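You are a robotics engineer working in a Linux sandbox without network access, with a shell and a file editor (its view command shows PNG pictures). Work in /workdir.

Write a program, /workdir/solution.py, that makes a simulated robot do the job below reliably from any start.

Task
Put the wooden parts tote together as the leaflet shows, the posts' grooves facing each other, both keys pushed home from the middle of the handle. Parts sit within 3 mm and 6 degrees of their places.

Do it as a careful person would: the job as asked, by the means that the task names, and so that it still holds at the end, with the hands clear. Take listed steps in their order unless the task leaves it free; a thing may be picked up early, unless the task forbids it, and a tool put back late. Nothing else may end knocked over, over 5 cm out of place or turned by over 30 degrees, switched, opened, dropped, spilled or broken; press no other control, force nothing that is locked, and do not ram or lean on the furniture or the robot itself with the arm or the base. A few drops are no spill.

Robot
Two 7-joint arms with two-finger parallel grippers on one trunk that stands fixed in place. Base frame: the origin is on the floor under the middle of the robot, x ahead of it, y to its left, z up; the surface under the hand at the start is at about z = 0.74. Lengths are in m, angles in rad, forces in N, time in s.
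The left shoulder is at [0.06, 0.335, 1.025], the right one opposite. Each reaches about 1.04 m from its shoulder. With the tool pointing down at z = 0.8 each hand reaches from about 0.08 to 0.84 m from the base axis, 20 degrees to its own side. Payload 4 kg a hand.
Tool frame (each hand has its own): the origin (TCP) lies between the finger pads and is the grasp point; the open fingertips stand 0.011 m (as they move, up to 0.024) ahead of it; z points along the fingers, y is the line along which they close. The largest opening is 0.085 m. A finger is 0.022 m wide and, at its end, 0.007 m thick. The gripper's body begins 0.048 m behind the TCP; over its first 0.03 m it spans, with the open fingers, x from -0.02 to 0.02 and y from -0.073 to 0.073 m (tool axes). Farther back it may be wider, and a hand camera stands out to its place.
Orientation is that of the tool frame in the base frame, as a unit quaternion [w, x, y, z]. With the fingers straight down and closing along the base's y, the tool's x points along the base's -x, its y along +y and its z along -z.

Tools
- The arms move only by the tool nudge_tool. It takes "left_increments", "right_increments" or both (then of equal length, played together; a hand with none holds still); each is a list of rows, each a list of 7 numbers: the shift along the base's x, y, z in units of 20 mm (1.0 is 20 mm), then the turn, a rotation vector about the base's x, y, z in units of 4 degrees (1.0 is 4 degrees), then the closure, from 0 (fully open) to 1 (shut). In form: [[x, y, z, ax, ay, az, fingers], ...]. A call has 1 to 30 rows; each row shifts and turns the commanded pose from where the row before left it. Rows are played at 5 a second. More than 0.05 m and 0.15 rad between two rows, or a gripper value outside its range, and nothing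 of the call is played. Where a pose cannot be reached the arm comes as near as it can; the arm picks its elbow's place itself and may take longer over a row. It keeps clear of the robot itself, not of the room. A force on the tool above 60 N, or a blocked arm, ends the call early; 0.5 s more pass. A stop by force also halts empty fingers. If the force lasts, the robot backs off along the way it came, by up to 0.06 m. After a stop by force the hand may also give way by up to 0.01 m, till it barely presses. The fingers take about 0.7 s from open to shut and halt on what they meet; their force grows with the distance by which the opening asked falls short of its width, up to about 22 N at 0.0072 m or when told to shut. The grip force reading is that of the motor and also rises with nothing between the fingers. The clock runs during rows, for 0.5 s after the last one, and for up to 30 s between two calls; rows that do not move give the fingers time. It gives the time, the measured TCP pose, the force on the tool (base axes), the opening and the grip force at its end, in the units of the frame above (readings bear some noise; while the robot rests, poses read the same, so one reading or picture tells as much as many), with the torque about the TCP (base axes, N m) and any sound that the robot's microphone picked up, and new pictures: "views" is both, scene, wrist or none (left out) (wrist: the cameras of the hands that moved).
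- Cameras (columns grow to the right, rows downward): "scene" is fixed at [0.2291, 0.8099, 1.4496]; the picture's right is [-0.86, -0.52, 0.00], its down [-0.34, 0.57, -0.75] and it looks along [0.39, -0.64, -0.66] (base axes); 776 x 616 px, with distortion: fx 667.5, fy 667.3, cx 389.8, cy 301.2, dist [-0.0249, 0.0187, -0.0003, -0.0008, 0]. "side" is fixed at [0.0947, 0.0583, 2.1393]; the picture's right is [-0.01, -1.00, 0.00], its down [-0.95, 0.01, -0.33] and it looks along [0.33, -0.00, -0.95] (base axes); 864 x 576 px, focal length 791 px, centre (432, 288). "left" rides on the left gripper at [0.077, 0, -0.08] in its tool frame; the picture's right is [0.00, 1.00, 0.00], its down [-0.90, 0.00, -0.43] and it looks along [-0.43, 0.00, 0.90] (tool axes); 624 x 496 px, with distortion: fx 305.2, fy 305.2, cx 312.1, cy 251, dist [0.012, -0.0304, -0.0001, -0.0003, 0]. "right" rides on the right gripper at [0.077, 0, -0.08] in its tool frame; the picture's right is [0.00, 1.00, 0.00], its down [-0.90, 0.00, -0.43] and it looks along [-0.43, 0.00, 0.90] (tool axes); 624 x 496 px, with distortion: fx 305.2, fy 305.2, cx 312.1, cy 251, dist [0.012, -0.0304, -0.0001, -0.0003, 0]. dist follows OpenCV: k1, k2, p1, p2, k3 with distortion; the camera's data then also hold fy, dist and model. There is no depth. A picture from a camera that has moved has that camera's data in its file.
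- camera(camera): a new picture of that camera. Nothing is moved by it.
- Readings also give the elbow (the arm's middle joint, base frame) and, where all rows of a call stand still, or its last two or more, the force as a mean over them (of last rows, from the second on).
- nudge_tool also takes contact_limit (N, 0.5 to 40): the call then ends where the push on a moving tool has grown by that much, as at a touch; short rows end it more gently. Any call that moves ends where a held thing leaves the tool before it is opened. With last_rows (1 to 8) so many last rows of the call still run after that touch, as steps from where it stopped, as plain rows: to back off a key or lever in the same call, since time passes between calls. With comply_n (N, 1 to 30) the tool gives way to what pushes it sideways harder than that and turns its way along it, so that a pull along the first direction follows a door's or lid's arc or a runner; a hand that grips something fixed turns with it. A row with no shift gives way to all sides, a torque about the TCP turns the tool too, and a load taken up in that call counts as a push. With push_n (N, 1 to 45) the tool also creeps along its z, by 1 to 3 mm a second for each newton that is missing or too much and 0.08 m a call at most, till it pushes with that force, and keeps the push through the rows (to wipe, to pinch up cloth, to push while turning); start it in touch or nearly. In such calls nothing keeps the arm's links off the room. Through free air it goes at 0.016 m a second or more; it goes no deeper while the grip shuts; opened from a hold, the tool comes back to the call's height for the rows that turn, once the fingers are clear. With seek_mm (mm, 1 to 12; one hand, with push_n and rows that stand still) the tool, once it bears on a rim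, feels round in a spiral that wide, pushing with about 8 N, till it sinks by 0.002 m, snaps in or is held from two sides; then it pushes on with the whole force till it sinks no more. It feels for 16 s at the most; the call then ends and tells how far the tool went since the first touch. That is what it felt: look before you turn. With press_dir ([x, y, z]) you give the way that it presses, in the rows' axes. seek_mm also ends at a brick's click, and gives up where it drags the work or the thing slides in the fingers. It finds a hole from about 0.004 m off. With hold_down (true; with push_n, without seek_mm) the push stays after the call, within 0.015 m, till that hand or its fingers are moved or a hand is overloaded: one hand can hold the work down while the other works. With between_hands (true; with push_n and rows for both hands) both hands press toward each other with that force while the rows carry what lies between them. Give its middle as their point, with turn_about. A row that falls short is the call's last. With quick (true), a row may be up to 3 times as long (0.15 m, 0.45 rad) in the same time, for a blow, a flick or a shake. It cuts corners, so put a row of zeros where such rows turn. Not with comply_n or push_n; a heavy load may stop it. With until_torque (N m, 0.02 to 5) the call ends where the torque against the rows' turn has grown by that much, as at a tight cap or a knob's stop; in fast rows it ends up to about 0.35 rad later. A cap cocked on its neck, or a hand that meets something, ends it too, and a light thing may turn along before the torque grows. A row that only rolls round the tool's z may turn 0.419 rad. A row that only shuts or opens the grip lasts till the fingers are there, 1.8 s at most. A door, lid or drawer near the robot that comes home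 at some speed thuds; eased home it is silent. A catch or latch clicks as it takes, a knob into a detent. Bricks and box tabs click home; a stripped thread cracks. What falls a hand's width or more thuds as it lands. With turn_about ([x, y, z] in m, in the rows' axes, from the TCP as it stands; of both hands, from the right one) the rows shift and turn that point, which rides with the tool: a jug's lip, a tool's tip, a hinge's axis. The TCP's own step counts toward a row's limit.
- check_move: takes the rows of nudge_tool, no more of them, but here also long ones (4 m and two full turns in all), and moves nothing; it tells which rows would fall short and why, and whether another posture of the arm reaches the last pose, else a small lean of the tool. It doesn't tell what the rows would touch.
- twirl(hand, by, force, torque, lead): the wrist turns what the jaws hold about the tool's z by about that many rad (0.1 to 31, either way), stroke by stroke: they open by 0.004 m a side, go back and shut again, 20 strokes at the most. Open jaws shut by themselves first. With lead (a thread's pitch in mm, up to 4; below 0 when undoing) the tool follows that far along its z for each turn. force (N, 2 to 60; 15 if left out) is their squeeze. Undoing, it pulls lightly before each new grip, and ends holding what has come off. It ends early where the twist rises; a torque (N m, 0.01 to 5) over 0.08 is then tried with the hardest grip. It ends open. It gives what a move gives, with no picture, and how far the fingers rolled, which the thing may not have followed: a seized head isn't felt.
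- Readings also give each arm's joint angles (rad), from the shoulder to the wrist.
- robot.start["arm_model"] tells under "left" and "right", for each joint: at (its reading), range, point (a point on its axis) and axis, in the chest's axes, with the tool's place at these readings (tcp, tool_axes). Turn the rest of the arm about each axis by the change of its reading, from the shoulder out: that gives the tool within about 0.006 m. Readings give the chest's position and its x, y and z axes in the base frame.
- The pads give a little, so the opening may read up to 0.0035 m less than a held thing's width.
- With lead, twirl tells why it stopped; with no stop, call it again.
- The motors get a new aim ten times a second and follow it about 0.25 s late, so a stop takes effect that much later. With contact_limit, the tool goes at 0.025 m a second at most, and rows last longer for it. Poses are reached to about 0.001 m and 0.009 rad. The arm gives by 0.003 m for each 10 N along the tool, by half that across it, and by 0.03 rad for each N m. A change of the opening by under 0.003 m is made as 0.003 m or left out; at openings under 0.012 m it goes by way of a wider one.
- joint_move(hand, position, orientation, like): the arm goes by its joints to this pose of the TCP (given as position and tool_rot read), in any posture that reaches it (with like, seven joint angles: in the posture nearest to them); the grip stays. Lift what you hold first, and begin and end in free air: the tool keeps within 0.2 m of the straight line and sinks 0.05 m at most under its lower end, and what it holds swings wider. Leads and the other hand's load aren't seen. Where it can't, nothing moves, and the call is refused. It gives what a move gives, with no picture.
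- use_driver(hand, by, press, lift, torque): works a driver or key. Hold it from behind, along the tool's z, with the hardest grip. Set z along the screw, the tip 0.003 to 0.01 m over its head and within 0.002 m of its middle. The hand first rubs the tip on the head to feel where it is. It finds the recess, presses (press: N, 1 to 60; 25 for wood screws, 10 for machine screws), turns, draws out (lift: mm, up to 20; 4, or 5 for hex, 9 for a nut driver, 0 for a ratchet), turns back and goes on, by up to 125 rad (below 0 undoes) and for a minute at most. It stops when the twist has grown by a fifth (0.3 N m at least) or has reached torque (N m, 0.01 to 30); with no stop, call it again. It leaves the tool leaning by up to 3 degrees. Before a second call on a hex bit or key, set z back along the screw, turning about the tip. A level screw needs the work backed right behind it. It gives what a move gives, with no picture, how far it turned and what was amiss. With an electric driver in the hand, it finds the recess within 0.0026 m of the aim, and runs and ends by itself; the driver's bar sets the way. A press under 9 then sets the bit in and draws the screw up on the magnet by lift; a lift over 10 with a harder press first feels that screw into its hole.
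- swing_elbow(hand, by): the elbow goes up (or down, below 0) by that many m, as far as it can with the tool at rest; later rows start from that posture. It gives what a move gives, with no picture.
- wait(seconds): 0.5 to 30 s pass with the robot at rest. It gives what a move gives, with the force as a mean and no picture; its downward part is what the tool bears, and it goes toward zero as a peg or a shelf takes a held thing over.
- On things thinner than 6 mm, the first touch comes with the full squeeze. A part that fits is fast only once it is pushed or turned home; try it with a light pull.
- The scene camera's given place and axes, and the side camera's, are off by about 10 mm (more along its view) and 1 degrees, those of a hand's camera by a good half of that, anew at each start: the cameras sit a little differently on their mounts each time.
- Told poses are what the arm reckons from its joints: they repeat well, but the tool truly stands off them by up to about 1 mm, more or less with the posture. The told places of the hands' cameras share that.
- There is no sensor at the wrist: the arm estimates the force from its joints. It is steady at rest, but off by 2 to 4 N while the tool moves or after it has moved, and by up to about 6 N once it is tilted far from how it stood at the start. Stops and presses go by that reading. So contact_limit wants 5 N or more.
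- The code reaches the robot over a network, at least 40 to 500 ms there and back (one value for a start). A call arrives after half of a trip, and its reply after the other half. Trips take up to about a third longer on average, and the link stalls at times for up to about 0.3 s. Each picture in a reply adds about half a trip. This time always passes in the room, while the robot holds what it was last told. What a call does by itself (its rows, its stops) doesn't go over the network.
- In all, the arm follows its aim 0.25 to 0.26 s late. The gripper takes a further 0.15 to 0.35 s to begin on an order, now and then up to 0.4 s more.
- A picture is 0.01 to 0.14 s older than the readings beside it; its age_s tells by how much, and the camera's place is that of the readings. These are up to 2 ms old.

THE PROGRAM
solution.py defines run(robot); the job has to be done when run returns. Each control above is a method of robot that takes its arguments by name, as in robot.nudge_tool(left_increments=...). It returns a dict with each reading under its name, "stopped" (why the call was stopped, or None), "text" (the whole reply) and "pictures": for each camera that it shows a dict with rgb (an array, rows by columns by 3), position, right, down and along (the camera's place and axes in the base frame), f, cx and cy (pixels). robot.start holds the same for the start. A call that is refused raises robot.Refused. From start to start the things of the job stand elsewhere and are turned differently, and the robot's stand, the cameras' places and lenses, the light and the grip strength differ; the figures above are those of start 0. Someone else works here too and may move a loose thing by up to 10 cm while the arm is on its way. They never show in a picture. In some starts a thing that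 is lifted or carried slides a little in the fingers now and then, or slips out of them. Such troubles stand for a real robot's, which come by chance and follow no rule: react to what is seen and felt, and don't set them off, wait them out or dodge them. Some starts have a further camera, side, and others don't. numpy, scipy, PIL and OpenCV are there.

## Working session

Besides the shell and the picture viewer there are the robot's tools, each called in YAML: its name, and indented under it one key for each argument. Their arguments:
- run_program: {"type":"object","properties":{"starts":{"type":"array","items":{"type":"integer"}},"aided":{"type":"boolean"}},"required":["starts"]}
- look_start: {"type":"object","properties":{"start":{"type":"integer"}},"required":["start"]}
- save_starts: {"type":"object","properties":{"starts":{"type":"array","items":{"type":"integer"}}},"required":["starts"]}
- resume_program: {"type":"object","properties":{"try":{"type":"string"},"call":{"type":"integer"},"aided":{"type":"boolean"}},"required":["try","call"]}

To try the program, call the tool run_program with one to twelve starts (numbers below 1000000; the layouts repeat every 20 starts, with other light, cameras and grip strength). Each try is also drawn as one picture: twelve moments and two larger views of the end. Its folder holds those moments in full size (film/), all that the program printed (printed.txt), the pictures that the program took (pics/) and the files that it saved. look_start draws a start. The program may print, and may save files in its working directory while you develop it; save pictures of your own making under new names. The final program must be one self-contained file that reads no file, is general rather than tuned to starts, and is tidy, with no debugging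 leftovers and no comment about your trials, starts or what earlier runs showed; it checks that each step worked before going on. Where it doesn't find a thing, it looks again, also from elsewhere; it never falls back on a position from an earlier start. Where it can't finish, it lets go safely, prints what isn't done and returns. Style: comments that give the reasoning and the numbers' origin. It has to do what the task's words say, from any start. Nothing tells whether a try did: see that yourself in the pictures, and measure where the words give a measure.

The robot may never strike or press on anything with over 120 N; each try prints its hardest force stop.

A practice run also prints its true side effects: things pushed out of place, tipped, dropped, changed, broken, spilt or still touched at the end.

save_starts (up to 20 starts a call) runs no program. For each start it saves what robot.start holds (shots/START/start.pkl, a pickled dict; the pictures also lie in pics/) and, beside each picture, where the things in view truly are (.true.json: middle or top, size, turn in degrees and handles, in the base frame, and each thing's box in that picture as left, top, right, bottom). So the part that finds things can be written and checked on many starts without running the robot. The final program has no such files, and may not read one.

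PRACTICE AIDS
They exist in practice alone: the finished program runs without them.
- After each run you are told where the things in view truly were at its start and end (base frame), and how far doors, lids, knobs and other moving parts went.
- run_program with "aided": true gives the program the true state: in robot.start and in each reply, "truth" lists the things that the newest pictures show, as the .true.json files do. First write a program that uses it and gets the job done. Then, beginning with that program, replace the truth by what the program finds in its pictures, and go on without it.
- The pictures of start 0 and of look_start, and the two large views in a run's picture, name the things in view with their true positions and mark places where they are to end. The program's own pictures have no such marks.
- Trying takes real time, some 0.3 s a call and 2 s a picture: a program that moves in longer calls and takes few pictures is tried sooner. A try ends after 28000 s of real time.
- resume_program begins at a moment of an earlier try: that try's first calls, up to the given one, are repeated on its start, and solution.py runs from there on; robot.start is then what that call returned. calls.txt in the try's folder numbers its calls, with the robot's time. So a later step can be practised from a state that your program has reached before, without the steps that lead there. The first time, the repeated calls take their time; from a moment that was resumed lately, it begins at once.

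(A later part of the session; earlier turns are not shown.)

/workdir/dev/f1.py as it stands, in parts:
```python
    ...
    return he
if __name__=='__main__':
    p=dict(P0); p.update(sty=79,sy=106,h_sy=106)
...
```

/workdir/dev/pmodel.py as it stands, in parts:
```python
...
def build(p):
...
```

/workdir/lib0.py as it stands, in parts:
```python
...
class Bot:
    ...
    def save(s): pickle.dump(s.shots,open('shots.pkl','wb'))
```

View /workdir/v/a.png

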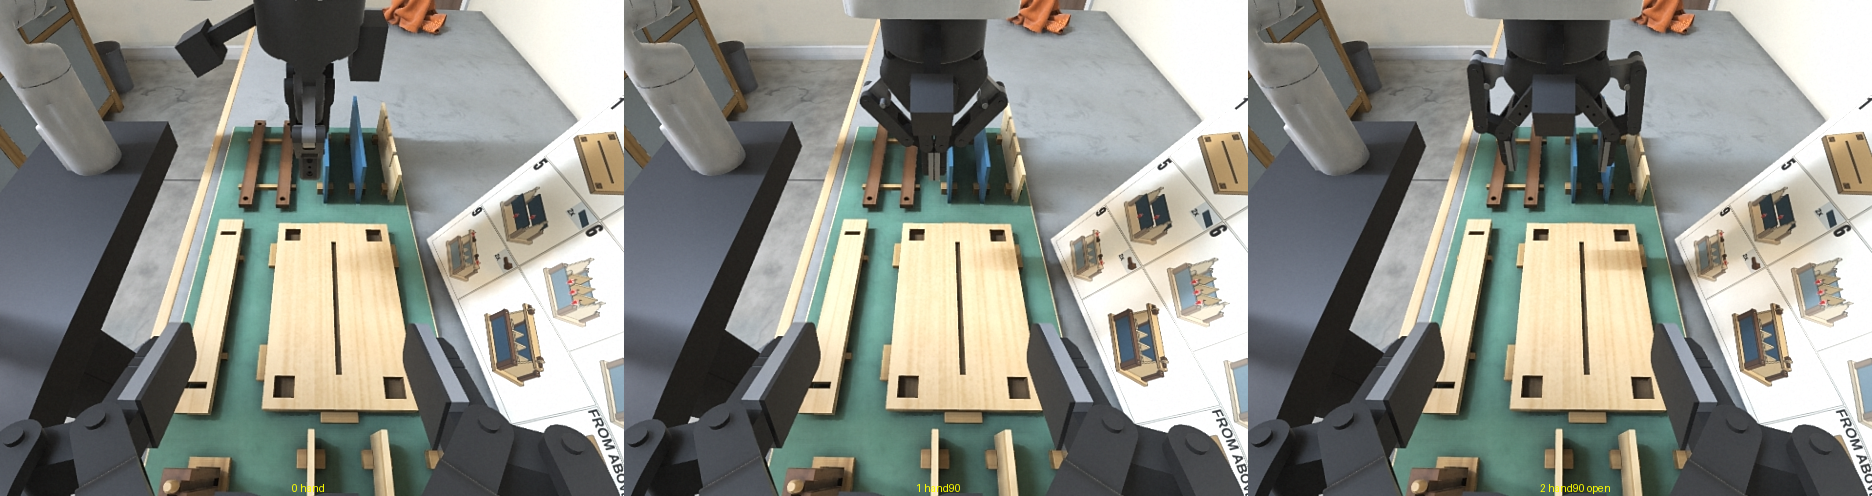

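```bash
mkdir -p /workdir/src && cd /workdir/src && cat > 00_geometry.py <<'E'
"""Builds the wooden parts tote in the leaflet's order, with two arms.

The kit is known as a set of solids.  The hands' cameras are calibrated on it, and every
part is found, and then set into its joint, by fitting the edges of those solids to the
pictures: one hand carries the part while the other holds its camera on the joint.

Lengths are in mm.  A pose is a 4 x 4 matrix; unless said otherwise, in the robot's base frame.
"""
import functools
import itertools
from collections import namedtuple

import cv2
import numpy as np
from scipy.spatial import cKDTree
from scipy.spatial.transform import Rotation

inv, norm = np.linalg.inv, np.linalg.norm
X, Y, Z = np.eye(3)
SAME = np.eye(4)


class Trouble(Exception):
    """A step went wrong; the message says how."""


# ---------------------------------------------------------------- poses

def unit(v):
    return v / np.maximum(norm(v, axis=-1, keepdims=True), 1e-12)


def twist(v):
    """The pose made of a shift v[:3] and a rotation vector v[3:]."""
    pose = np.eye(4)
    pose[:3, :3] = cv2.Rodrigues(np.array(v[3:], float))[0]
    pose[:3, 3] = v[:3]
    return pose


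def untwist(pose):
    return np.r_[pose[:3, 3], Rotation.from_matrix(pose[:3, :3]).as_rotvec()]


def shift(x=0, y=0, z=0):
    pose = np.eye(4)
    pose[:3, 3] = x, y, z
    return pose


def turn(axis, degrees, about=(0, 0, 0)):
    pose = twist(np.r_[0, 0, 0, unit(axis) * np.radians(degrees)])
    pose[:3, 3] = about - pose[:3, :3] @ about
    return pose


def frame(origin, y, z):
    """The pose with the given z axis and a y axis as near as can be to the given one."""
    pose = shift(*origin)
    x = unit(np.cross(y, z))
    pose[:3, :3] = np.c_[x, np.cross(unit(z), x), unit(z)]
    return pose


def carry(pose, points):
    return np.asarray(points) @ pose[:3, :3].T + pose[:3, 3]


def apart(a, b):
    """How far two poses are from each other, in mm and in degrees."""
    v = untwist(inv(a) @ b)
    return norm(v[:3]), np.degrees(norm(v[3:]))


def line(a, b, step=25, angle=7):
    """Evenly spaced poses from a (left out) to b."""
    length, degrees = apart(a, b)
    n = int(max(1, np.ceil(length / step), np.ceil(degrees / angle)))
    v = untwist(inv(a) @ b)
    return [a @ twist(v * k / n) for k in range(1, n + 1)]


# ---------------------------------------------------------------- solids

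class Shape:
    """Edges, to be seen in pictures, and convex blocks, to cast rays at and to keep clear of.

    A block has eight corners and three pairs of opposite faces.  A face is a plane
    (n, d) with n . p + d > 0 outside.
    """

    def __init__(self, edges, corners, faces):
        self.edges = np.reshape(edges, (-1, 2, 3))
        self.corners = np.reshape(corners, (-1, 8, 3))
        self.faces = np.reshape(faces, (-1, 6, 4))

    def at(self, pose):
        return Shape(carry(pose, self.edges), carry(pose, self.corners), self.faces @ inv(pose))

    def without_edges(self):
        return Shape([], self.corners, self.faces)

    @functools.cached_property
    def points(self):
        """Points 6 mm apart along the edges: no panel is thin enough to pass between them."""
        rows = [np.linspace(a, b, int(norm(b - a) / 6) + 2) for a, b in self.edges]
        return np.unique(np.concatenate(rows + [self.corners.reshape(-1, 3)]).round(2), axis=0)

    @functools.cached_property
    def bounds(self):
        return self.corners.min(1), self.corners.max(1)

    def distance(self, points, horizon):
        """Each point's distance from the blocks (below 0 inside), up to the horizon."""
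        low, high = self.bounds
        out = np.full(len(points), float(horizon))
        blocks = np.flatnonzero(((points.max(0) > low - horizon) & (points.min(0) < high + horizon)).all(1))
        near = np.ones((len(points), len(blocks)), bool)
        for k in range(3):
            near &= points[:, k, None] > low[blocks, k] - horizon
            near &= points[:, k, None] < high[blocks, k] + horizon
        i, j = np.nonzero(near)
        faces = self.faces[blocks[j]]
        out_by = np.einsum('nfk,nk->nf', faces[..., :3], points[i]) + faces[..., 3]
        out_by = np.maximum(out_by[:, ::2], out_by[:, 1::2])
        np.minimum.at(out, i, norm(np.maximum(out_by, 0), axis=1) + np.minimum(out_by.max(1), 0))
        return out


def join(*shapes):
    return Shape(*(np.concatenate([getattr(s, name) for s in shapes]) for name in ('edges', 'corners', 'faces')))


def prism(loops, low, high):
    """The outline loops[0] in x and y, less the holes loops[1:], from z = low to high."""
    sides = [(a, b) for loop in loops for a, b in zip(loop, loop[1:] + loop[:1])]
    edges = [e for a, b in sides
             for e in ([(*a, low), (*b, low)], [(*a, high), (*b, high)], [(*a, low), (*a, high)])]
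    corners, faces = [], []
    levels = sorted({round(y, 6) for loop in loops for _, y in loop})
    # Between two levels that have a corner on them the outline falls into trapezoids.
    for y0, y1 in zip(levels, levels[1:]):
        middle = (y0 + y1) / 2
        cuts = []
        for a, b in sides:
            if (a[1] - middle) * (b[1] - middle) < 0:
                slope = (b[0] - a[0]) / (b[1] - a[1])
                cuts.append((a[0] + slope * (middle - a[1]), slope))
        cuts.sort()
        for (x0, k0), (x1, k1) in zip(cuts[::2], cuts[1::2]):
            corners.append([(x + k * (y - middle), y, z)
                            for x, k in ((x0, k0), (x1, k1)) for y in (y0, y1) for z in (low, high)])
            planes = np.array([[-1, k0, 0, x0 - k0 * middle], [1, -k1, 0, k1 * middle - x1],
                               [0, -1, 0, y0], [0, 1, 0, -y1], [0, 0, -1, low], [0, 0, 1, -high]])
            faces.append(planes / norm(planes[:, :3], axis=1, keepdims=True))
    return Shape(edges, corners, faces)


def rectangle(x, y, width, length):
    return [(x + i * width / 2, y + j * length / 2) for i, j in ((-1, -1), (1, -1), (1, 1), (-1, 1))]


def circle(x, y, diameter, sides=8):
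    angles = (np.arange(sides) + 0.5) * 2 * np.pi / sides
    radius = diameter / 2 / np.cos(np.pi / sides)
    return [(x + radius * np.cos(a), y + radius * np.sin(a)) for a in angles]


def mirrored(half):
    return half + [(-u, v) for u, v in half[::-1]]


def box(x, y, width, length, low, high):
    return prism([rectangle(x, y, width, length)], low, high)


def sheet(loops, thickness):
    """A plate with its outline in y and z, and its thickness along x."""
    return prism(loops, -thickness / 2, thickness / 2).at(frame((0, 0, 0), Z, X))


def clearance(moving, pose, fixed, horizon):
    """The gap between two shapes, the first at a pose.  Where two polyhedra meet, an edge of
    one enters the other, so it is enough to try the edges of each against the other."""
    mine = carry(pose, moving.points)
    near = ((fixed.points > mine.min(0) - horizon) & (fixed.points < mine.max(0) + horizon)).all(1)
    gap = fixed.distance(mine, horizon).min()
    if near.any():
        gap = min(gap, moving.distance(carry(inv(pose), fixed.points[near]), horizon).min())
    return gap


class Link:
    """One step in a chain of poses: where it should be, how far it may be off (one standard
    deviation, in mm and degrees along its own axes), and how far it was last seen to be off."""

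    def __init__(self, home, play=(0,) * 6):
        self.set(home, play)

    def set(self, home, play=(0,) * 6):
        self.home = home
        self.play = np.r_[play[:3], np.radians(play[3:])]
        self.slack = np.zeros(6)

    @property
    def pose(self):
        return self.home @ twist(self.slack)


def chained(links):
    return functools.reduce(np.matmul, [link.pose for link in links], SAME)
E
cat > 10_kit.py <<'E'


# ---------------------------------------------------------------- the kit
# All sizes are measured on the kit.  A part's origin is the middle of its underside and its
# length runs along y.  The kit's origin is on the mat, under the middle of the tote's base,
# with x away from the robot.

PALE, WALNUT, BLUE, MAT, UNKNOWN = range(5)
TABLE_Z = 740
BOARD = 14            # the thickness of the board that the kit is laid out on
FLOOR = 18            # the top of the base
CORNER = (60, 105)    # the posts' places on the base
POST_TOP = 94         # a post's shoulder; its dowel stands 13 mm higher
SIGNS = (1, -1)


def base_shape():
    sockets = [rectangle(i * CORNER[0], j * CORNER[1], 22.5, 22.5) for i in SIGNS for j in SIGNS]
    groove = rectangle(0, 0, 6.6, 184.7)
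    outline = rectangle(0, 0, 164, 254)
    edges = join(prism([outline], 0, FLOOR), prism(sockets, 4, FLOOR), prism([groove], 11.5, FLOOR)).edges
    solid = join(prism([outline, groove] + sockets, 0, FLOOR), prism([outline], 0, 4), prism([groove], 0, 11.5))
    return Shape(edges, solid.corners, solid.faces)


def post_shape():
    """The grooves face +x and +y."""
    s, g, d = 10.9, 3.65, 4.6
    outline = [(-s, -s), (s, -s), (s, -g), (d, -g), (d, g), (s, g), (s, s), (g, s), (g, d), (-g, d), (-g, s), (-s, s)]
    return join(prism([outline], 0, POST_TOP), prism([circle(0, 0, 8)], POST_TOP, 107).without_edges())


def long_divider_shape():
    slots = [(y + u, z) for y in (51, 0, -51)
             for u, z in ((4.8, 65.9), (3.5, 63.2), (3.5, 35.5), (-3.5, 35.5), (-3.5, 63.2), (-4.8, 65.9))]
    end = [(92, 0), (92, 6.5), (101.4, 6.5), (101.4, 65.9)]
    return sheet([end + slots + [(-u, v) for u, v in end[::-1]]], 5.8)


def rail_shape():
    bar = box(0, 0, 21.8, 236, 0, 8.9)
    rims = [prism([circle(0, j * CORNER[1], 9.1, 12)], 0, 8.9).edges[1::3] for j in SIGNS]
    return Shape(np.concatenate([bar.edges] + rims), bar.corners, bar.faces)


def key_shape():
    """The shank points along +y, flush with the underside; the origin is under the head's face."""
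    return join(box(0, -6.3, 15.7, 12.6, 0, 15.8), box(0, 12.6, 7.6, 25.2, 0, 7.6))


Kind = namedtuple('Kind', 'name shape colour')
BASE = Kind('base', base_shape(), PALE)
POST = Kind('post', post_shape(), WALNUT)
LONG = Kind('long divider', long_divider_shape(), PALE)
END = Kind('end panel', sheet([mirrored([(54.4, 0), (54.4, 78.8), (45.1, 78.8), (19, 138), (10.9, 138),
                                         (10.9, 166.9), (9.5, 169.9)]), rectangle(0, 154.5, 9.4, 10.2)], 5.8), PALE)
SIDE = Kind('side panel', sheet([rectangle(0, 39.4, 198.8, 78.8)], 5.8), BLUE)
SHORT = Kind('short divider', sheet([mirrored([(3.6, 31), (3.6, 2.7), (4.9, 0), (56.3, 0), (56.3, 59.5)])], 5.8), PALE)
RAIL = Kind('top rail', rail_shape(), WALNUT)
HANDLE = Kind('handle', prism([rectangle(0, 0, 36, 264)] + [rectangle(0, j * CORNER[1], 23, 7.1) for j in SIGNS], 0, 12), PALE)
KEY = Kind('key', key_shape(), WALNUT)

# Where the board's racks hold the parts: x, y and z, and for a panel how far from its middle
# the two pairs of blocks stand that keep it upright.
RACKED = [(POST, -130, -190 - 60 * i, 0, None) for i in range(4)] + [
    (LONG, 100, 285, 0, 70), (END, 100, -205, 0, 35), (END, 100, -345, 0, 35),
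    (SIDE, 45, 285, 0, 70), (SIDE, -10, 285, 0, 70),
    (SHORT, 35, -205, 0, 35), (SHORT, 35, -345, 0, 35), (SHORT, -30, -205, 0, 35),
    (RAIL, -80, 285, 8, None), (RAIL, -140, 285, 8, None), (HANDLE, -155, 0, 8, None)]


def fixture_shape():
    """All the pale wood that is fixed to the board: stops, bearers, blocks and the posts' rack."""
    stops = [box(i * 88, j * 76.2, 9.7, 39.7, 0, 7.8) for i in SIGNS for j in SIGNS]
    stops += [box(0, j * 133, 39.7, 9.7, 0, 7.8) for j in SIGNS]
    bearers = [box(x, y + j * 70, length, 7.7, 0, 7.8)
               for x, y, length in ((-155, 0, 49.7), (-110, 285, 99.5)) for j in SIGNS]
    blocks = [box(x + i * 8.5, y + j * spread, 10, 15.5, 0, 13.6)
              for _, x, y, _, spread in RACKED if spread for i in SIGNS for j in SIGNS]
    holes = [rectangle(x, y, 24, 24) for kind, x, y, _, _ in RACKED if kind is POST]
    return join(*stops, *bearers, *blocks, prism([rectangle(-130, -280, 40, 220)] + holes, 0, 10))


FIXTURES = Kind('fixtures', fixture_shape(), PALE)
# The mat's own rim is too close to the board's for its edges to be told apart.
GREEN_MAT = Kind('mat', box(-23.6, 0, 343, 814, -BOARD, 0).without_edges(), MAT)

# What the arms keep out of besides the kit: the table, the wall beyond the board's right end,
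# and the leaflet, which leans back from the board's far edge.
ROOM = join(box(300, 0, 1200, 2400, -200, -BOARD), box(0, -770, 2000, 200, -200, 1200),
            prism([[(150, -BOARD), (450, -BOARD), (450, 280), (280, 280)]], -600, 600).at(turn(X, 90))).without_edges()


class Thing:
    """A part or a piece of the board.  Its pose is the product of a chain of links."""

    def __init__(self, kind, *links):
        self.kind, self.links = kind, links
        self.seat = None

    @property
    def pose(self):
        return chained(self.links)

    @property
    def solid(self):
        return self.kind.shape.at(self.pose)


# ---------------------------------------------------------------- the hands' shape

WIDEST = 85.2
PAD_LENGTH, PAD_WIDTH = 37.5, 22
# The camera's nominal place in the tool's frame; its z looks ahead, x is the picture's right.
CAMERA = frame((77, 0, -80), np.array([-0.903, 0, -0.431]), np.array([-0.431, 0, 0.903]))


def fingertip(gap):
    """How far the tips stand ahead of the TCP: they swing on 57 mm links, from 11 to 24 mm."""
    return np.sqrt(57.15 ** 2 - (gap / 2 - 5) ** 2) - 32.9


@functools.cache
def hand_shape(gap):
    """The gripper, its camera and the wrist's end, in the tool's frame, for an opening in whole mm."""
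    g, tip = gap / 2, fingertip(gap)
    knuckle = np.array([62, -66]) + np.array([6, -20]) * gap / WIDEST
    pad = [(g, tip), (g + 7.5, tip), (g + 9, tip - 22), (g + 14, tip - PAD_LENGTH), (g, tip - PAD_LENGTH)]
    follower = [(g + 1, tip - PAD_LENGTH), (g + 14, tip - 34), (g + 31, tip - 44), (g + 31, tip - 54), (g + 1, tip - 51)]
    inner = [(g + 1, tip - 44), (g + 14, tip - 50), (21, -96), (6, -90)]
    outer = [(g + 22, tip - 52), (g + 32, tip - 46), knuckle + (6, 3), knuckle + (4, -8), (30, -104), (30, -88), knuckle - (9, 0)]
    finger = join(sheet([pad], PAD_WIDTH), sheet([follower], 28), sheet([inner], 39), sheet([[tuple(p) for p in outer]], 16))
    return join(finger, finger.at(turn(Z, 180)), box(0, 0, 40, 44, -84, -52), prism([circle(0, 0, 80)], -142, -82),
                box(65, 0, 62, 30, -122, -82), box(-42, 0, 24, 26, -120, -82),
                prism([circle(0, 0, 94)], -230, -142), box(55, 0, 70, 94, -185, -140))
E
cat > /workdir/build.py <<'E'
"""python3 build.py [dev] : concatenates src/*.py into solution.py (dev adds the hooks in dev/hooks.py)"""
import glob, sys, re
def source(dev=False):
    s=''.join(open(f).read() for f in sorted(glob.glob('/workdir/src/[0-9]*.py')))
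    if dev: s=re.sub(r'^(\s*)#DEV ',r'\1',s,flags=re.M)
    else: s=re.sub(r'^\s*#DEV .*\n','',s,flags=re.M)
    return s
if __name__=='__main__':
    dev=len(sys.argv)>1
    s=source(dev)
    if dev:
        s+='\n\nOPTS='+repr(dict(a.split('=',1) for a in sys.argv[2:]))+'\n'+open('/workdir/dev/hooks.py').read()
    open('/workdir/solution.py','w').write(s)
    open('/workdir/dev/sol.py','w').write(source(True)+'\ndef log(*a,**k):\n    if VERBOSE: print(*a)\nVERBOSE=True\n')
    print(len(s.splitlines()),'lines')
E
cd /workdir && cp solution.py dev/motiontest.py && python3 - <<'E'
import build,pickle,numpy as np
exec(build.source())
import sys; sys.path.insert(0,'dev')
from geo import Cam
from PIL import Image
S=pickle.load(open('runs/004_start9/shots.pkl','rb'))
print(open('runs/004_start9/printed.txt').read()[:1500])
E
```

```text
left go [0.45 0.15 0.92] err mm [-0.5 -0.1  0.1] deg [-0.11  0.    0.  ] t 1.4 None F [0.0, -0.1, 0.7] q [0.227, 0.438, -0.283, 1.752, 0.141, 0.97, 2.578]
  raw [0 0 0] {} -> [0.4499, 0.1494, 0.9202] [0.0, 0.0, 1.0, 0.0] F [0.1, -0.3, 0.4] gap 0.0852 0.0 2.1 None
  raw [0 0 0] {} -> [0.4498, 0.1494, 0.9202] [0.0, 0.0, 1.0, 0.0] F [0.1, -0.4, 0.4] gap 0.0852 0.0 2.9 None
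  raw [0 0 0] {} -> [0.4498, 0.1494, 0.9202] [0.0, 0.0, 1.0, 0.0] F [0.0, -0.3, 0.4] gap 0.0852 0.1 3.6 None
  raw [0.2 0.  0. ] {} -> [0.4498, 0.1494, 0.9202] [0.0, 0.0, 1.0, 0.0] F [0.1, -0.4, 0.4] gap 0.0852 0.1 4.4 None
  raw [0.2 0.  0. ] {} -> [0.4498, 0.1494, 0.9202] [0.0, 0.0, 1.0, 0.0] F [0.0, -0.3, 0.4] gap 0.0852 0.1 5.1 None
  raw [0.2 0.  0. ] {} -> [0.4498, 0.1494, 0.9202] [0.0, 0.0, 1.0, 0.0] F [0.1, -0.4, 0.4] gap 0.0852 0.1 5.9 None
  raw [0.2 0.  0. ] {} -> [0.4498, 0.1494, 0.9202] [0.0, 0.0, 1.0, 0.0] F [0.0, -0.3, 0.4] gap 0.0852 0.1 6.6 None
  raw [0.2 0.  0. ] {} -> [0.4512, 0.1497, 0.9204] [0.0, 0.0, 1.0, 0.0] F [0.1, -0.1, 0.8] gap 0.0852 0.1 7.4 None
  raw [-0.2  0.   0. ] {} -> [0.4511, 0.1496, 0.9204] [0.0, 0.0, 1.0, 0.0] F [0.1, -0.1, 0.8] gap 0.0852 0.0 8.1 None
  raw [-0.2  0.   0. ] {} -> [0.4511, 0.1496, 0.9204] [0.0, 0.0, 1.0, 0.0] F [0.1, -0.1, 0.8] gap 0.0852 0.1 8.8 None
  raw [-0.2  0.   0. ] {} -> [0.4499, 0.1495, 0.9205] [0.0, 0.0, 1.0, 0.0] F [0.3, 0.0, 1.4] gap 0.0852 0.1 9.6 None
  raw [-0.2  0.   0. ] {} -> [0.45, 0.1495, 0.9204] [0.0, 0.0, 1.0, 0.0] F [0.3, 0.0, 1.4]
```

```bash
cd /workdir; wc -l src/*; python3 - <<'E'
import build,pickle,numpy as np,json,glob
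exec(build.source())
S=pickle.load(open('runs/004_start9/shots.pkl','rb'))
print([ (k,type(v).__name__) for k,v in S[0].items()])
print([l[:150] for l in open('runs/004_start9/printed.txt') if l.startswith('left go')][:14])
for k in (BASE,POST,LONG,END,SIDE,SHORT,RAIL,HANDLE,KEY,FIXTURES): print(k.name,len(k.shape.edges),len(k.shape.faces),len(k.shape.points))
h=hand_shape(6); print(len(h.edges),len(h.faces),len(h.points))
E
```

```text
  211 src/00_geometry.py
  135 src/10_kit.py
  346 total
[('position', 'ndarray'), ('right', 'ndarray'), ('down', 'ndarray'), ('along', 'ndarray'), ('f', 'float'), ('cx', 'float'), ('cy', 'float'), ('fy', 'float'), ('dist', 'ndarray'), ('model', 'str'), ('age_s', 'float'), ('rgb', 'ndarray'), ('tag', 'str'), ('cam', 'str'), ('tcp', 'tuple')]
['left go [0.45 0.15 0.92] err mm [-0.5 -0.1  0.1] deg [-0.11  0.    0.  ] t 1.4 None F [0.0, -0.1, 0.7] q [0.227, 0.438, -0.283, 1.752, 0.141, 0.97, 2.', 'left go [0.48 0.02 0.81] err mm [ 0.4 -0.3 -0.6] deg [0.11 0.11 0.  ] t 29.8 None F [0.0, -0.9, 1.0] q [0.508, 0.775, -0.211, 1.539, 0.197, 0.848, 2.3', 'left go [0.48 0.1  0.93] err mm [ 0.1  0.1 -0.5] deg [0. 0. 0.] t 46.0 None F [-0.3, 0.4, 0.5] q [0.309, 0.531, -0.291, 1.564, 0.166, 1.072, 2.499]\n', 'left go [0.48 0.1  0.93] err mm [ 0.3  0.5 -0.5] deg [ 0.08 -0.08  0.16] t 72.9 None F [-0.9, 0.1, 0.7] q [0.559, 0.506, 0.093, 1.576, -0.049, 1.059, ', 'left go [0.48 0.1  0.93] err mm [ 0.4 -0.3 -0.3] deg [ 0.08 -0.24 -0.16] t 74.5 None F [-0.2, -0.2, 0.6] q [0.56, 0.506, 0.091, 1.576, -0.047, 1.059, ', 'left go [0.48 0.1  0.93] err mm [ 0.4 -0.2  0.2] deg [-0.23  0.   -0.23] t 79.3 None F [0.3, -1.0, 0.7] q [0.803, 0.529, 0.471, 1.587, -0.265, 1.087, ', 'left go [0.505 0.305 0.93 ] err mm [-0.5  1.2  0.5] deg [-0.24 -0.08  0.08] t 82.5 None F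 [0.0, 0.5, 0.2] q [0.14, 0.435, 0.131, 1.695, -0.068, 1.014,', 'left go [0.505 0.305 0.84 ] err mm [ 0.  -0.7 -0.3] deg [0.16 0.32 0.08] t 83.9 None F [-0.4, -0.7, 1.0] q [0.143, 0.578, 0.131, 1.806, -0.105, 0.766,', 'left go [0.505 0.305 0.84 ] err mm [ 0.5  0.4 -0.5] deg [0. 0. 0.] t 86.0 None F [-0.5, -0.3, 1.2] q [0.14, 0.579, 0.129, 1.805, -0.105, 0.766, 1.611]', 'left go [0.505 0.305 0.95 ] err mm [-0.6  0.3  0.9] deg [0. 0. 0.] t 87.4 None F [0.1, 0.1, -0.3] q [0.145, 0.414, 0.133, 1.656, -0.061, 1.08, 1.573]\n', 'left go [0.48 0.06 1.02] err mm [-0.1 -0.5 -1. ] deg [ 0.34 -0.    0.  ] t 90.5 None F [-0.7, 0.7, -0.2] q [0.838, 0.494, 0.442, 1.328, -0.204, 1.367,', 'left go [0.48 0.1  1.02] err mm [0.3 0.3 0.4] deg [0.   0.   0.25] t 93.2 None F [-0.5, 0.1, 0.0] q [0.625, 0.428, 0.195, 1.398, -0.084, 1.325, 0.618]', 'left go [0.505 0.305 0.95 ] err mm [-1.  -0.3  0.2] deg [ 0.16 -0.   -0.32] t 95.8 None F [0.2, -0.5, 0.4] q [0.168, 0.412, 0.157, 1.662, -0.068, 1.07', 'left go [0.505 0.305 0.858] err mm [ 0.1 -0.3  0.8] deg [0. 0. 0.] t 97.1 None F [-0.3, -0.3, -0.4] q [0.143, 0.545, 0.127, 1.789, -0.087, 0.813, 1.6]']
base 72 14 640
post 36 8 260
long divider 78 10 270
end panel 54 7 210
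side panel 12 1 192
short divider 30 5 150
top rail 36 1 204
handle 36 7 296
key 24 2 64
fixtures 564 55 1780
222 40 1394
```

```bash
cd /workdir/src && cat > 20_vision.py <<'E'


# ---------------------------------------------------------------- seeing
# A colour is judged by its tint, (log R/G, log B/G), which shade hardly changes.

TINTS = np.array([[0.13, -0.28], [0.40, -0.22], [-0.62, 0.30], [-0.42, -0.12], [0, 0]])


def tint_of(rgb):
    logs = np.log(rgb + 10.)
    return logs[..., ::2] - logs[..., 1:2]


def cast(shape, rays):
    """Where rays (x, y, 1) from the origin first meet a shape: depth, block (-1: none), normal."""
    z = shape.corners[..., 2]
    flat = shape.corners[..., :2] / np.maximum(z, 1)[..., None]
    straddles = (z.min(1) < 1)[:, None]
    low, high = np.where(straddles, -9, flat.min(1)), np.where(straddles, 9, flat.max(1))
    near = np.tile(z.max(1) > 1, (len(rays), 1))
    for k in range(2):
        near &= (rays[:, k, None] > low[:, k]) & (rays[:, k, None] < high[:, k])
    i, j = np.nonzero(near)
    faces = shape.faces[j]
    rate = np.einsum('nfk,nk->nf', faces[..., :3], rays[i]) + 1e-12
    crossing = -faces[..., 3] / rate
    entries = np.where(rate < 0, crossing, 0)
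    enter = entries.max(1)
    hits = np.flatnonzero((enter > 0) & (enter < np.where(rate > 0, crossing, np.inf).min(1)))
    hits = hits[np.argsort(enter[hits])]
    met, first = np.unique(i[hits], return_index=True)
    hits = hits[first]
    depth, block, normal = np.full(len(rays), 1e6), np.full(len(rays), -1), np.zeros((len(rays), 3))
    depth[met], block[met], normal[met] = enter[hits], j[hits], faces[hits, entries[hits].argmax(1), :3]
    return depth, block, normal


class View:
    """A picture, and the chain of links that places its camera."""

    def __init__(self, picture, *links):
        self.links = links
        self.rgb = cv2.GaussianBlur(np.float32(picture['rgb']), (0, 0), 0.6)
        self.size = np.array(self.rgb.shape[1::-1])
        self.focal = np.array([picture['f'], picture.get('fy', picture['f'])])
        self.centre = np.array([picture['cx'], picture['cy']])
        self.lens = np.array(picture.get('dist', np.zeros(5)), float)
        #DEV self.serial = picture.get('serial')

    @property
    def pose(self):
        return chained(self.links)

    def project(self, points):
        """Pixels of points in the camera's frame.  The lens model only holds inside the
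        picture, so it is cut off at the corners' radius."""
        x, y = np.moveaxis(points[..., :2] / np.maximum(points[..., 2:], 1), -1, 0)
        k1, k2, p1, p2, k3 = self.lens
        r = np.minimum(x * x + y * y, 2)
        gain = 1 + r * (k1 + r * (k2 + r * k3))
        return np.stack([x * gain + 2 * p1 * x * y + p2 * (r + 2 * x * x),
                         y * gain + 2 * p2 * x * y + p1 * (r + 2 * y * y)], -1) * self.focal + self.centre

    def rays(self, pixels):
        flat = (pixels - self.centre) / self.focal
        rays = np.c_[flat, np.ones(len(flat))]
        for _ in range(4):
            rays[:, :2] += (pixels - self.project(rays)) / self.focal
        return rays

    def shows(self, pixels, margin=4):
        return ((pixels > margin) & (pixels < self.size - 1 - margin)).all(-1)

    def render(self, things, blockers, step):
        """What a grid of pixels should show: the pixels, their points, and which thing (-1: none;
        len(things): a blocker)."""
        pixels = np.stack(np.meshgrid(*(np.arange(step // 2, n, step) for n in self.size)), -1).reshape(-1, 2)
        scene, owners = assemble(self, things, blockers)
        rays = self.rays(pixels)
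        depth, block, _ = cast(scene, rays)
        return pixels, carry(self.pose, rays * depth[:, None]), owners[block]

    @functools.cached_property
    def likeness(self):
        """For each pixel and each of the kit's four colours, from 0 (unlike) to 1 (like)."""
        rgb = cv2.GaussianBlur(self.rgb, (0, 0), 0.8)
        off = tint_of(rgb)[:, :, None] - TINTS[:UNKNOWN]
        like = np.exp(-0.5 * (off ** 2).sum(-1) / np.array([0.11, 0.14, 0.3, 0.14]) ** 2)
        return np.float32(like)


def assemble(view, things, blockers):
    """All solids in a camera's frame, and each block's owner; the last entry stands for no block."""
    shapes = [thing.solid for thing in things] + [blockers]
    owners = np.repeat(np.arange(len(shapes)), [len(shape.faces) for shape in shapes])
    return join(*shapes).at(inv(view.pose)), np.r_[owners, -1]


def sample(image, pixels, how=cv2.INTER_LINEAR):
    """The image's values at an n x m array of pixels."""
    return cv2.remap(image, np.float32(pixels), None, how, borderMode=cv2.BORDER_REPLICATE)


class Marks:
    """Points along those edges of the things that one view should show."""

    def __init__(self, view, things, blockers, wanted=None, spacing=5):
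        self.view, self.things = view, things
        scene, owners = assemble(view, things, blockers)
        edge_owner = np.repeat(np.arange(len(things)), [len(thing.kind.shape.edges) for thing in things])
        start, span = scene.edges[:, 0], scene.edges[:, 1] - scene.edges[:, 0]
        nearest = np.maximum(norm(start + span / 2, axis=1) - norm(span, axis=1) / 3, 60)
        across = norm(np.cross(span, unit(start + span / 2)), axis=1)
        counts = np.clip(across * view.focal[0] / nearest / spacing, 1, 80).astype(int)
        if wanted is not None:
            counts[edge_owner != things.index(wanted)] = 0
        edge = np.repeat(np.arange(len(counts)), counts)
        share = (np.arange(len(edge)) - np.repeat(np.cumsum(counts) - counts, counts) + 0.5) / counts[edge]
        points = start[edge] + span[edge] * share[:, None]
        keep = np.flatnonzero((points[:, 2] > 20) & view.shows(view.project(points)))
        depth, _, _ = cast(scene, points[keep] / points[keep, 2:])
        keep = keep[depth > points[keep, 2] - 0.3]
        edge, share, points = edge[keep], share[keep], points[keep]
        self.owner = edge_owner[edge]
        ends = np.concatenate([thing.kind.shape.edges for thing in things])[edge]
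        self.local = ends[:, 0] + (ends[:, 1] - ends[:, 0]) * share[:, None]
        self.direction = unit(ends[:, 1] - ends[:, 0])

        # What lies to either side says how plain the edge will be, and which way its tint changes.
        _, pixels, normals = self.locate()
        colours = np.array([thing.kind.colour for thing in things] + [UNKNOWN, UNKNOWN])
        (depth0, block0, face0), (depth1, block1, face1) = (cast(scene, view.rays(pixels + s * 0.7 * normals)) for s in (-1, 1))
        colour0, colour1 = colours[owners[block0]], colours[owners[block1]]
        known = (colour0 != UNKNOWN) & (colour1 != UNKNOWN)
        self.step = unit(TINTS[colour1] - TINTS[colour0]) * known[:, None]
        self.inward = 1. * (owners[block1] == self.owner) - (owners[block0] == self.owner)
        self.weight = np.select([colour0 != colour1, (face0 * face1).sum(1) < 0.9, abs(depth0 - depth1) > 4], [1, 0.6, 0.3], 0)
        self.weight *= (self.inward != 0) | (owners[block0] == self.owner) | (depth0 < 1e5)

        # Edges less than 3 px apart run together in the picture; only the plainest is to be trusted.
        i, j = cKDTree(pixels).query_pairs(spacing, output_type='ndarray').T
        gap = abs(((pixels[i] - pixels[j]) * normals[i]).sum(1))
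        rivals = (abs((normals[i] * normals[j]).sum(1)) > 0.9) & (gap > 0.4) & (gap < 3)
        i, j = np.r_[i[rivals], j[rivals]], np.r_[j[rivals], i[rivals]]
        self.weight[i[self.weight[j] >= self.weight[i]]] *= 0.15

    def locate(self):
        """The marks as things now stand: points in the camera's frame, pixels and unit normals."""
        poses = np.array([inv(self.view.pose) @ thing.pose for thing in self.things])[self.owner]
        points = np.einsum('nij,nj->ni', poses[:, :3, :3], self.local) + poses[:, :3, 3]
        pixels = self.view.project(points)
        along = unit(self.view.project(points + 0.1 * np.einsum('nij,nj->ni', poses[:, :3, :3], self.direction)) - pixels)
        return points, pixels, along[:, ::-1] * (-1, 1)

    def measure(self, pixels, normals, reach):
        """For each mark, how far along its normal the picture's edge lies, and how plain it is (0 to 1)."""
        steps = np.arange(-reach - 2, reach + 2.01, 0.5)
        spots = pixels[:, None] + steps[:, None] * normals[:, None]
        aside = 1.5 * normals[:, None, ::-1] * (-1, 1)
        profile = sum(sample(self.view.rgb, spots + s * aside, cv2.INTER_CUBIC) for s in (-1, 0, 1)).clip(0) / 3
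        slope = norm(profile[:, 4:-2] - profile[:, 2:-4], axis=2)
        contrast = slope / (profile[:, 3:-3].mean(2) + 40)
        tints = tint_of(profile)
        agrees = ((tints[:, 6:] - tints[:, :-6]) * self.step[:, None]).sum(2)
        contrast *= np.where(self.step.any(1)[:, None], np.clip(0.3 + agrees / 0.12, 0.15, 1), 1)
        steps = steps[3:-3]
        peak = (slope[:, 1:-1] >= slope[:, :-2]) & (slope[:, 1:-1] > slope[:, 2:])
        merit = peak * np.sqrt(contrast[:, 1:-1]) * np.exp(-(steps[1:-1] / reach) ** 2)
        rows, best = np.arange(len(pixels)), merit.argmax(1) + 1
        before, at, after = (slope[rows, best + k] for k in (-1, 0, 1))
        offset = steps[best] + 0.25 * np.clip((before - after) / np.minimum(before - 2 * at + after, -1e-6), -1, 1)
        # The cameras' grain alone gives contrasts of up to about 0.03.
        return offset, np.clip((contrast[rows, best] - 0.03) / 0.1, 0, 1) * (merit.max(1) > 0)

    def found(self):
        """For each mark, how surely the picture has an edge within a pixel of it."""
        _, pixels, normals = self.locate()
        if not len(pixels):
            return np.zeros(0)
        offset, plain = self.measure(pixels, normals, 1.5)
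        return np.minimum(2 * plain, 1) * (abs(offset) < 1)

    def equations(self, columns, reach):
        """Each mark's offset and weight, and how it moves with the slack of the free links."""
        points, pixels, normals = self.locate()
        offset, plain = self.measure(pixels, normals, reach)
        eye = self.view.pose
        pull = np.stack([((self.view.project(points + 0.01 * e) - pixels) * normals).sum(1) for e in (X, Y, Z)], 1)
        pull, points = 100 * pull @ eye[:3, :3].T, carry(eye, points)
        slopes = np.zeros((len(points), 6 * len(columns)))
        chains = [(thing.links, self.owner == k, 1) for k, thing in enumerate(self.things)]
        for links, rows, sign in chains + [(self.view.links, slice(None), -1)]:
            pivot = SAME
            for link in links:
                pivot = pivot @ link.pose
                if link in columns:
                    moment = np.cross(points[rows] - pivot[:3, 3], pull[rows])
                    slopes[rows, columns[link]] += sign * np.c_[pull[rows] @ pivot[:3, :3], moment @ pivot[:3, :3]]
        return offset, plain * self.weight, slopes


def fit(views, things, blockers, reaches=(5, 3, 2, 1.5), wanted=None):
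    """Sets the slack of all links that have play so that the things' edges fall on the pictures',
    looking for each edge within a shrinking reach (px).  With `wanted`, only that thing moves.

    Returns, for each thing, the weight of the edges found and that of the edges expected.
    """
    #DEV record_fit(views, things, blockers, reaches, wanted)
    links = [wanted.links[-1]] if wanted else [link for item in (*views, *things) for link in item.links]
    links = [link for link in dict.fromkeys(links) if link.play.any()]
    columns = {link: slice(6 * k, 6 * k + 6) for k, link in enumerate(links)}
    firmness = np.concatenate([np.maximum(link.play, 1e-6) ** -2 for link in links])
    for k, reach in enumerate(reaches):
        if k % 2 == 0:
            marks = [m for m in (Marks(view, things, view_blockers, wanted)
                                 for view, view_blockers in zip(views, blockers)) if len(m.owner)]
        if not marks:
            break
        offset, weight, slopes = map(np.concatenate, zip(*(m.equations(columns, reach) for m in marks)))
        slack = np.concatenate([link.slack for link in links])
        change = np.zeros(len(slack))
        for _ in range(4):
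            # Neighbouring marks err alike, so each counts as no better than 0.6 px.
            trust = weight / 0.6 ** 2 / (1 + ((offset - slopes @ change) / (reach / 3)) ** 2)
            change = np.linalg.solve(slopes.T @ (slopes * trust[:, None]) + np.diag(firmness),
                                     slopes.T @ (trust * offset) - firmness * slack)
        for link in links:
            link.slack = link.slack + change[columns[link]]
    tally = np.zeros((len(things), 2))
    for m in marks:
        np.add.at(tally, m.owner, np.c_[m.found() * m.weight, m.weight])
    return dict(zip(things, tally))
E
cd /workdir && cat > dev/vis.py <<'E'
"""dev helpers: overlay of marks on a view"""
import numpy as np, cv2
from PIL import Image
def overlay(S, view, things, blockers, scale=2, crop=None, hands=False):
    m=S['Marks'](view,things,blockers,spacing=4)
    im=cv2.resize(np.clip(view.rgb,0,255).astype(np.uint8),None,fx=scale,fy=scale,interpolation=cv2.INTER_CUBIC)
    if len(m.owner):
        _,px,nr=m.locate(); f=m.found()
        for (u,v),w,ok in zip((px+.5)*scale-.5,m.weight,f):
            if w==0: continue
            c=(255,255,0) if w<.2 else ((0,255,0) if ok>.5 else (255,0,0))
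            im[int(round(v)),int(round(u))]=c
            if scale>=2 and w>=.2: im[int(round(v))+1,int(round(u))]=c; im[int(round(v)),int(round(u))+1]=c
    if hands:
        for cs in S['carry'](np.linalg.inv(view.pose),blockers.corners):
            if cs[:,2].min()>5:
                h=cv2.convexHull(((view.project(cs)+.5)*scale).astype(np.int32)); cv2.polylines(im,[h],True,(255,0,255),1)
    if crop: x0,y0,x1,y1=[int(c*scale) for c in crop]; im=im[y0:y1,x0:x1]
    return im
def sheet(ims,out='/workdir/v/a.png',cols=2):
    h=max(i.shape[0] for i in ims); w=max(i.shape[1] for i in ims)
    W=np.zeros((h*((len(ims)+cols-1)//cols),w*cols,3),np.uint8)
    for k,i in enumerate(ims): W[(k//cols)*h:(k//cols)*h+i.shape[0],(k%cols)*w:(k%cols)*w+i.shape[1]]=i
    Image.fromarray(W).save(out)
def load():
    import sys; sys.path.insert(0,'/workdir'); import build
    S={'record_fit':lambda *a:None,'log':lambda *a,**k:print(*a),'checkpoint':lambda *a:None,'__name__':'sol'}
    open('/workdir/dev/sol.py','w').write(build.source(True))
    exec(compile(build.source(True),'/workdir/dev/sol.py','exec'),S); return S
E
cat > dev/t1.py <<'E'
import vis,pickle,time,numpy as np
S=vis.load(); globals().update({k:v for k,v in S.items() if k[:2]!='__'})
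P=pickle.load(open('../runs/003_start9/shots.pkl','rb'))
kit=Link(shift(515,20,754),(3,3,1,.1,.1,.5))
things=[Thing(GREEN_MAT,kit),Thing(FIXTURES,kit),Thing(BASE,kit,Link(SAME,(.7,.7,0,0,0,.3)))]
yaws=iter((-90,0,-90,180))
for kind,x,y,z,_ in RACKED: things.append(Thing(kind,kit,Link(shift(x,y,z)@turn(Z,next(yaws) if kind is POST else 0),(.5,1,.1,.1,.3,.3))))
mount={h:Link(CAMERA,(5,5,5,.7,.7,.7)) for h in('left','right')}
mount['left'].slack[:3]=5.5,-3,0
def tool(p): M=shift(*p['tcp'][0]*1000); M[:3,:3]=p['tcp'][1]; return M
idx=[0,1,8,10,13,14,15,22,24,25]
views=[View(P[i],Link(tool(P[i]),(.8,.8,.8,.15,.15,.15)),mount[P[i]['cam']]) for i in idx]
bl=[hand_shape(85).at(tool(P[i])).without_edges() for i in idx]
t=time.time(); r=fit(views,things,bl,(10,10,8,6,4,3,2,1.5)); print('t',time.time()-t)
for h in mount: print(h,np.round(mount[h].slack[:3],2),np.round(np.degrees(mount[h].slack[3:]),2))
print('kit',kit.slack.round(3))
for v in views: print(v.links[0].slack[:3].round(2),np.degrees(v.links[0].slack[3:]).round(2))
for th in things: print(th.kind.name,r[th].round(),(r[th][0]/(r[th][1]+1e-9)).round(2),th.links[-1].slack[:3].round(2),np.degrees(th.links[-1].slack[3:]).round(2))
vis.sheet([vis.overlay(S,views[k],things,bl[k],2,hands=True) for k in(1,6)])
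cols={}
for v,b in zip(views,bl):
    px,pts,own=v.render(things,b,4); c=np.array([t.kind.colour for t in things]+[4,4])[own]
    for k in range(4): cols.setdefault(k,[]).append(v.rgb[px[c==k,1],px[c==k,0]])
for k in range(4):
    a=np.concatenate(cols[k]); print(k,np.percentile(tint_of(a),(10,50,90),axis=0).round(2).tolist(),np.percentile(a.mean(1),(10,50,90)).round())
E
cd dev && python3 t1.py
```

```text
t 2.0747573375701904
left [ 5.22 -4.52 -5.99] [-0.54  1.1   0.24]
right [ 5.67 -4.94 -7.87] [ 0.19 -0.23 -0.25]
kit [-0.46   0.005 -0.19  -0.    -0.001  0.001]
[-0.06  0.    0.15] [-0.02 -0.    0.02]
[-0.24 -0.07 -0.02] [0.02 0.   0.03]
[0.08 0.07 0.06] [ 0.   -0.03 -0.03]
[ 0.21 -0.21  0.16] [ 0.05 -0.04  0.01]
[ 0.17  0.34 -0.45] [-0.09  0.03 -0.03]
[-0.02  0.26  0.  ] [ 0.01  0.01 -0.03]
[-0.25 -0.02 -0.07] [0.01 0.15 0.04]
[ 0.14  0.19 -0.03] [-0.01 -0.02 -0.03]
[ 0.16 -0.02 -0.22] [ 0.01 -0.16  0.02]
[ 0.17 -0.26  0.19] [-0.    0.02  0.  ]
mat [0. 0.] 0.0 [-0.46  0.   -0.19] [-0.   -0.03  0.08]
fixtures [1603. 1928.] 0.83 [-0.46  0.   -0.19] [-0.   -0.03  0.08]
base [1653. 1734.] 0.95 [ 0.07 -0.04  0.  ] [ 0.   -0.   -0.02]
post [153. 174.] 0.88 [-0.18  0.09 -0.03] [-0.03 -0.03 -0.13]
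post [117. 133.] 0.88 [-0.18  0.22 -0.01] [ 0.    0.16 -0.03]
post [154. 167.] 0.92 [-0.18 -0.03 -0.06] [-0.03 -0.04 -0.04]
post [126. 146.] 0.87 [ 0.12 -0.18 -0.04] [ 0.04 -0.09 -0.06]
long divider [338. 362.] 0.94 [ 0.33 -0.24  0.  ] [-0.02 -0.17 -0.1 ]
end panel [255. 267.] 0.96 [ 0.26 -0.06 -0.01] [-0.01 -0.06 -0.12]
end panel [286. 298.] 0.96 [ 0.06 -0.06  0.02] [-0.03 -0.04 -0.06]
side panel [358. 384.] 0.93 [ 0.46 -0.11 -0.03] [ 0.02 -0.25 -0.06]
side panel [357. 374.] 0.95 [ 0.25 -0.02  0.  ] [ 0.02 -0.04 -0.03]
short divider [376. 386.] 0.97 [ 0.13 -0.04  0.03] [ 0.01 -0.08 -0.02]
short divider [238. 245.] 0.97 [ 0.06 -0.13  0.02] [-0.01 -0.03 -0.06]
short divider [407. 421.] 0.97 [0.12 0.05 0.05] [ 0.01 -0.12 -0.03]
top rail [377. 406.] 0.93 [ 0.18 -0.05  0.03] [-0.01  0.04 -0.03]
top rail [336. 374.] 0.9 [0.1  0.11 0.  ] [0.02 0.1  0.01]
handle [1002. 1008.] 0.99 [0.16 0.07 0.14] [ 0.02  0.46 -0.02]
0 [[0.04, -0.31], [0.09, -0.21], [0.16, -0.16]] [ 92. 186. 229.]
1 [[0.14, -0.32], [0.23, -0.23], [0.3, -0.15]] [ 50.  89. 135.]
2 [[-0.56, 0.14], [-0.49, 0.27], [-0.34, 0.31]] [ 54.  93. 135.]
3 [[-0.37, -0.16], [-0.32, -0.08], [-0.15, -0.05]] [ 61. 109. 146.]
```

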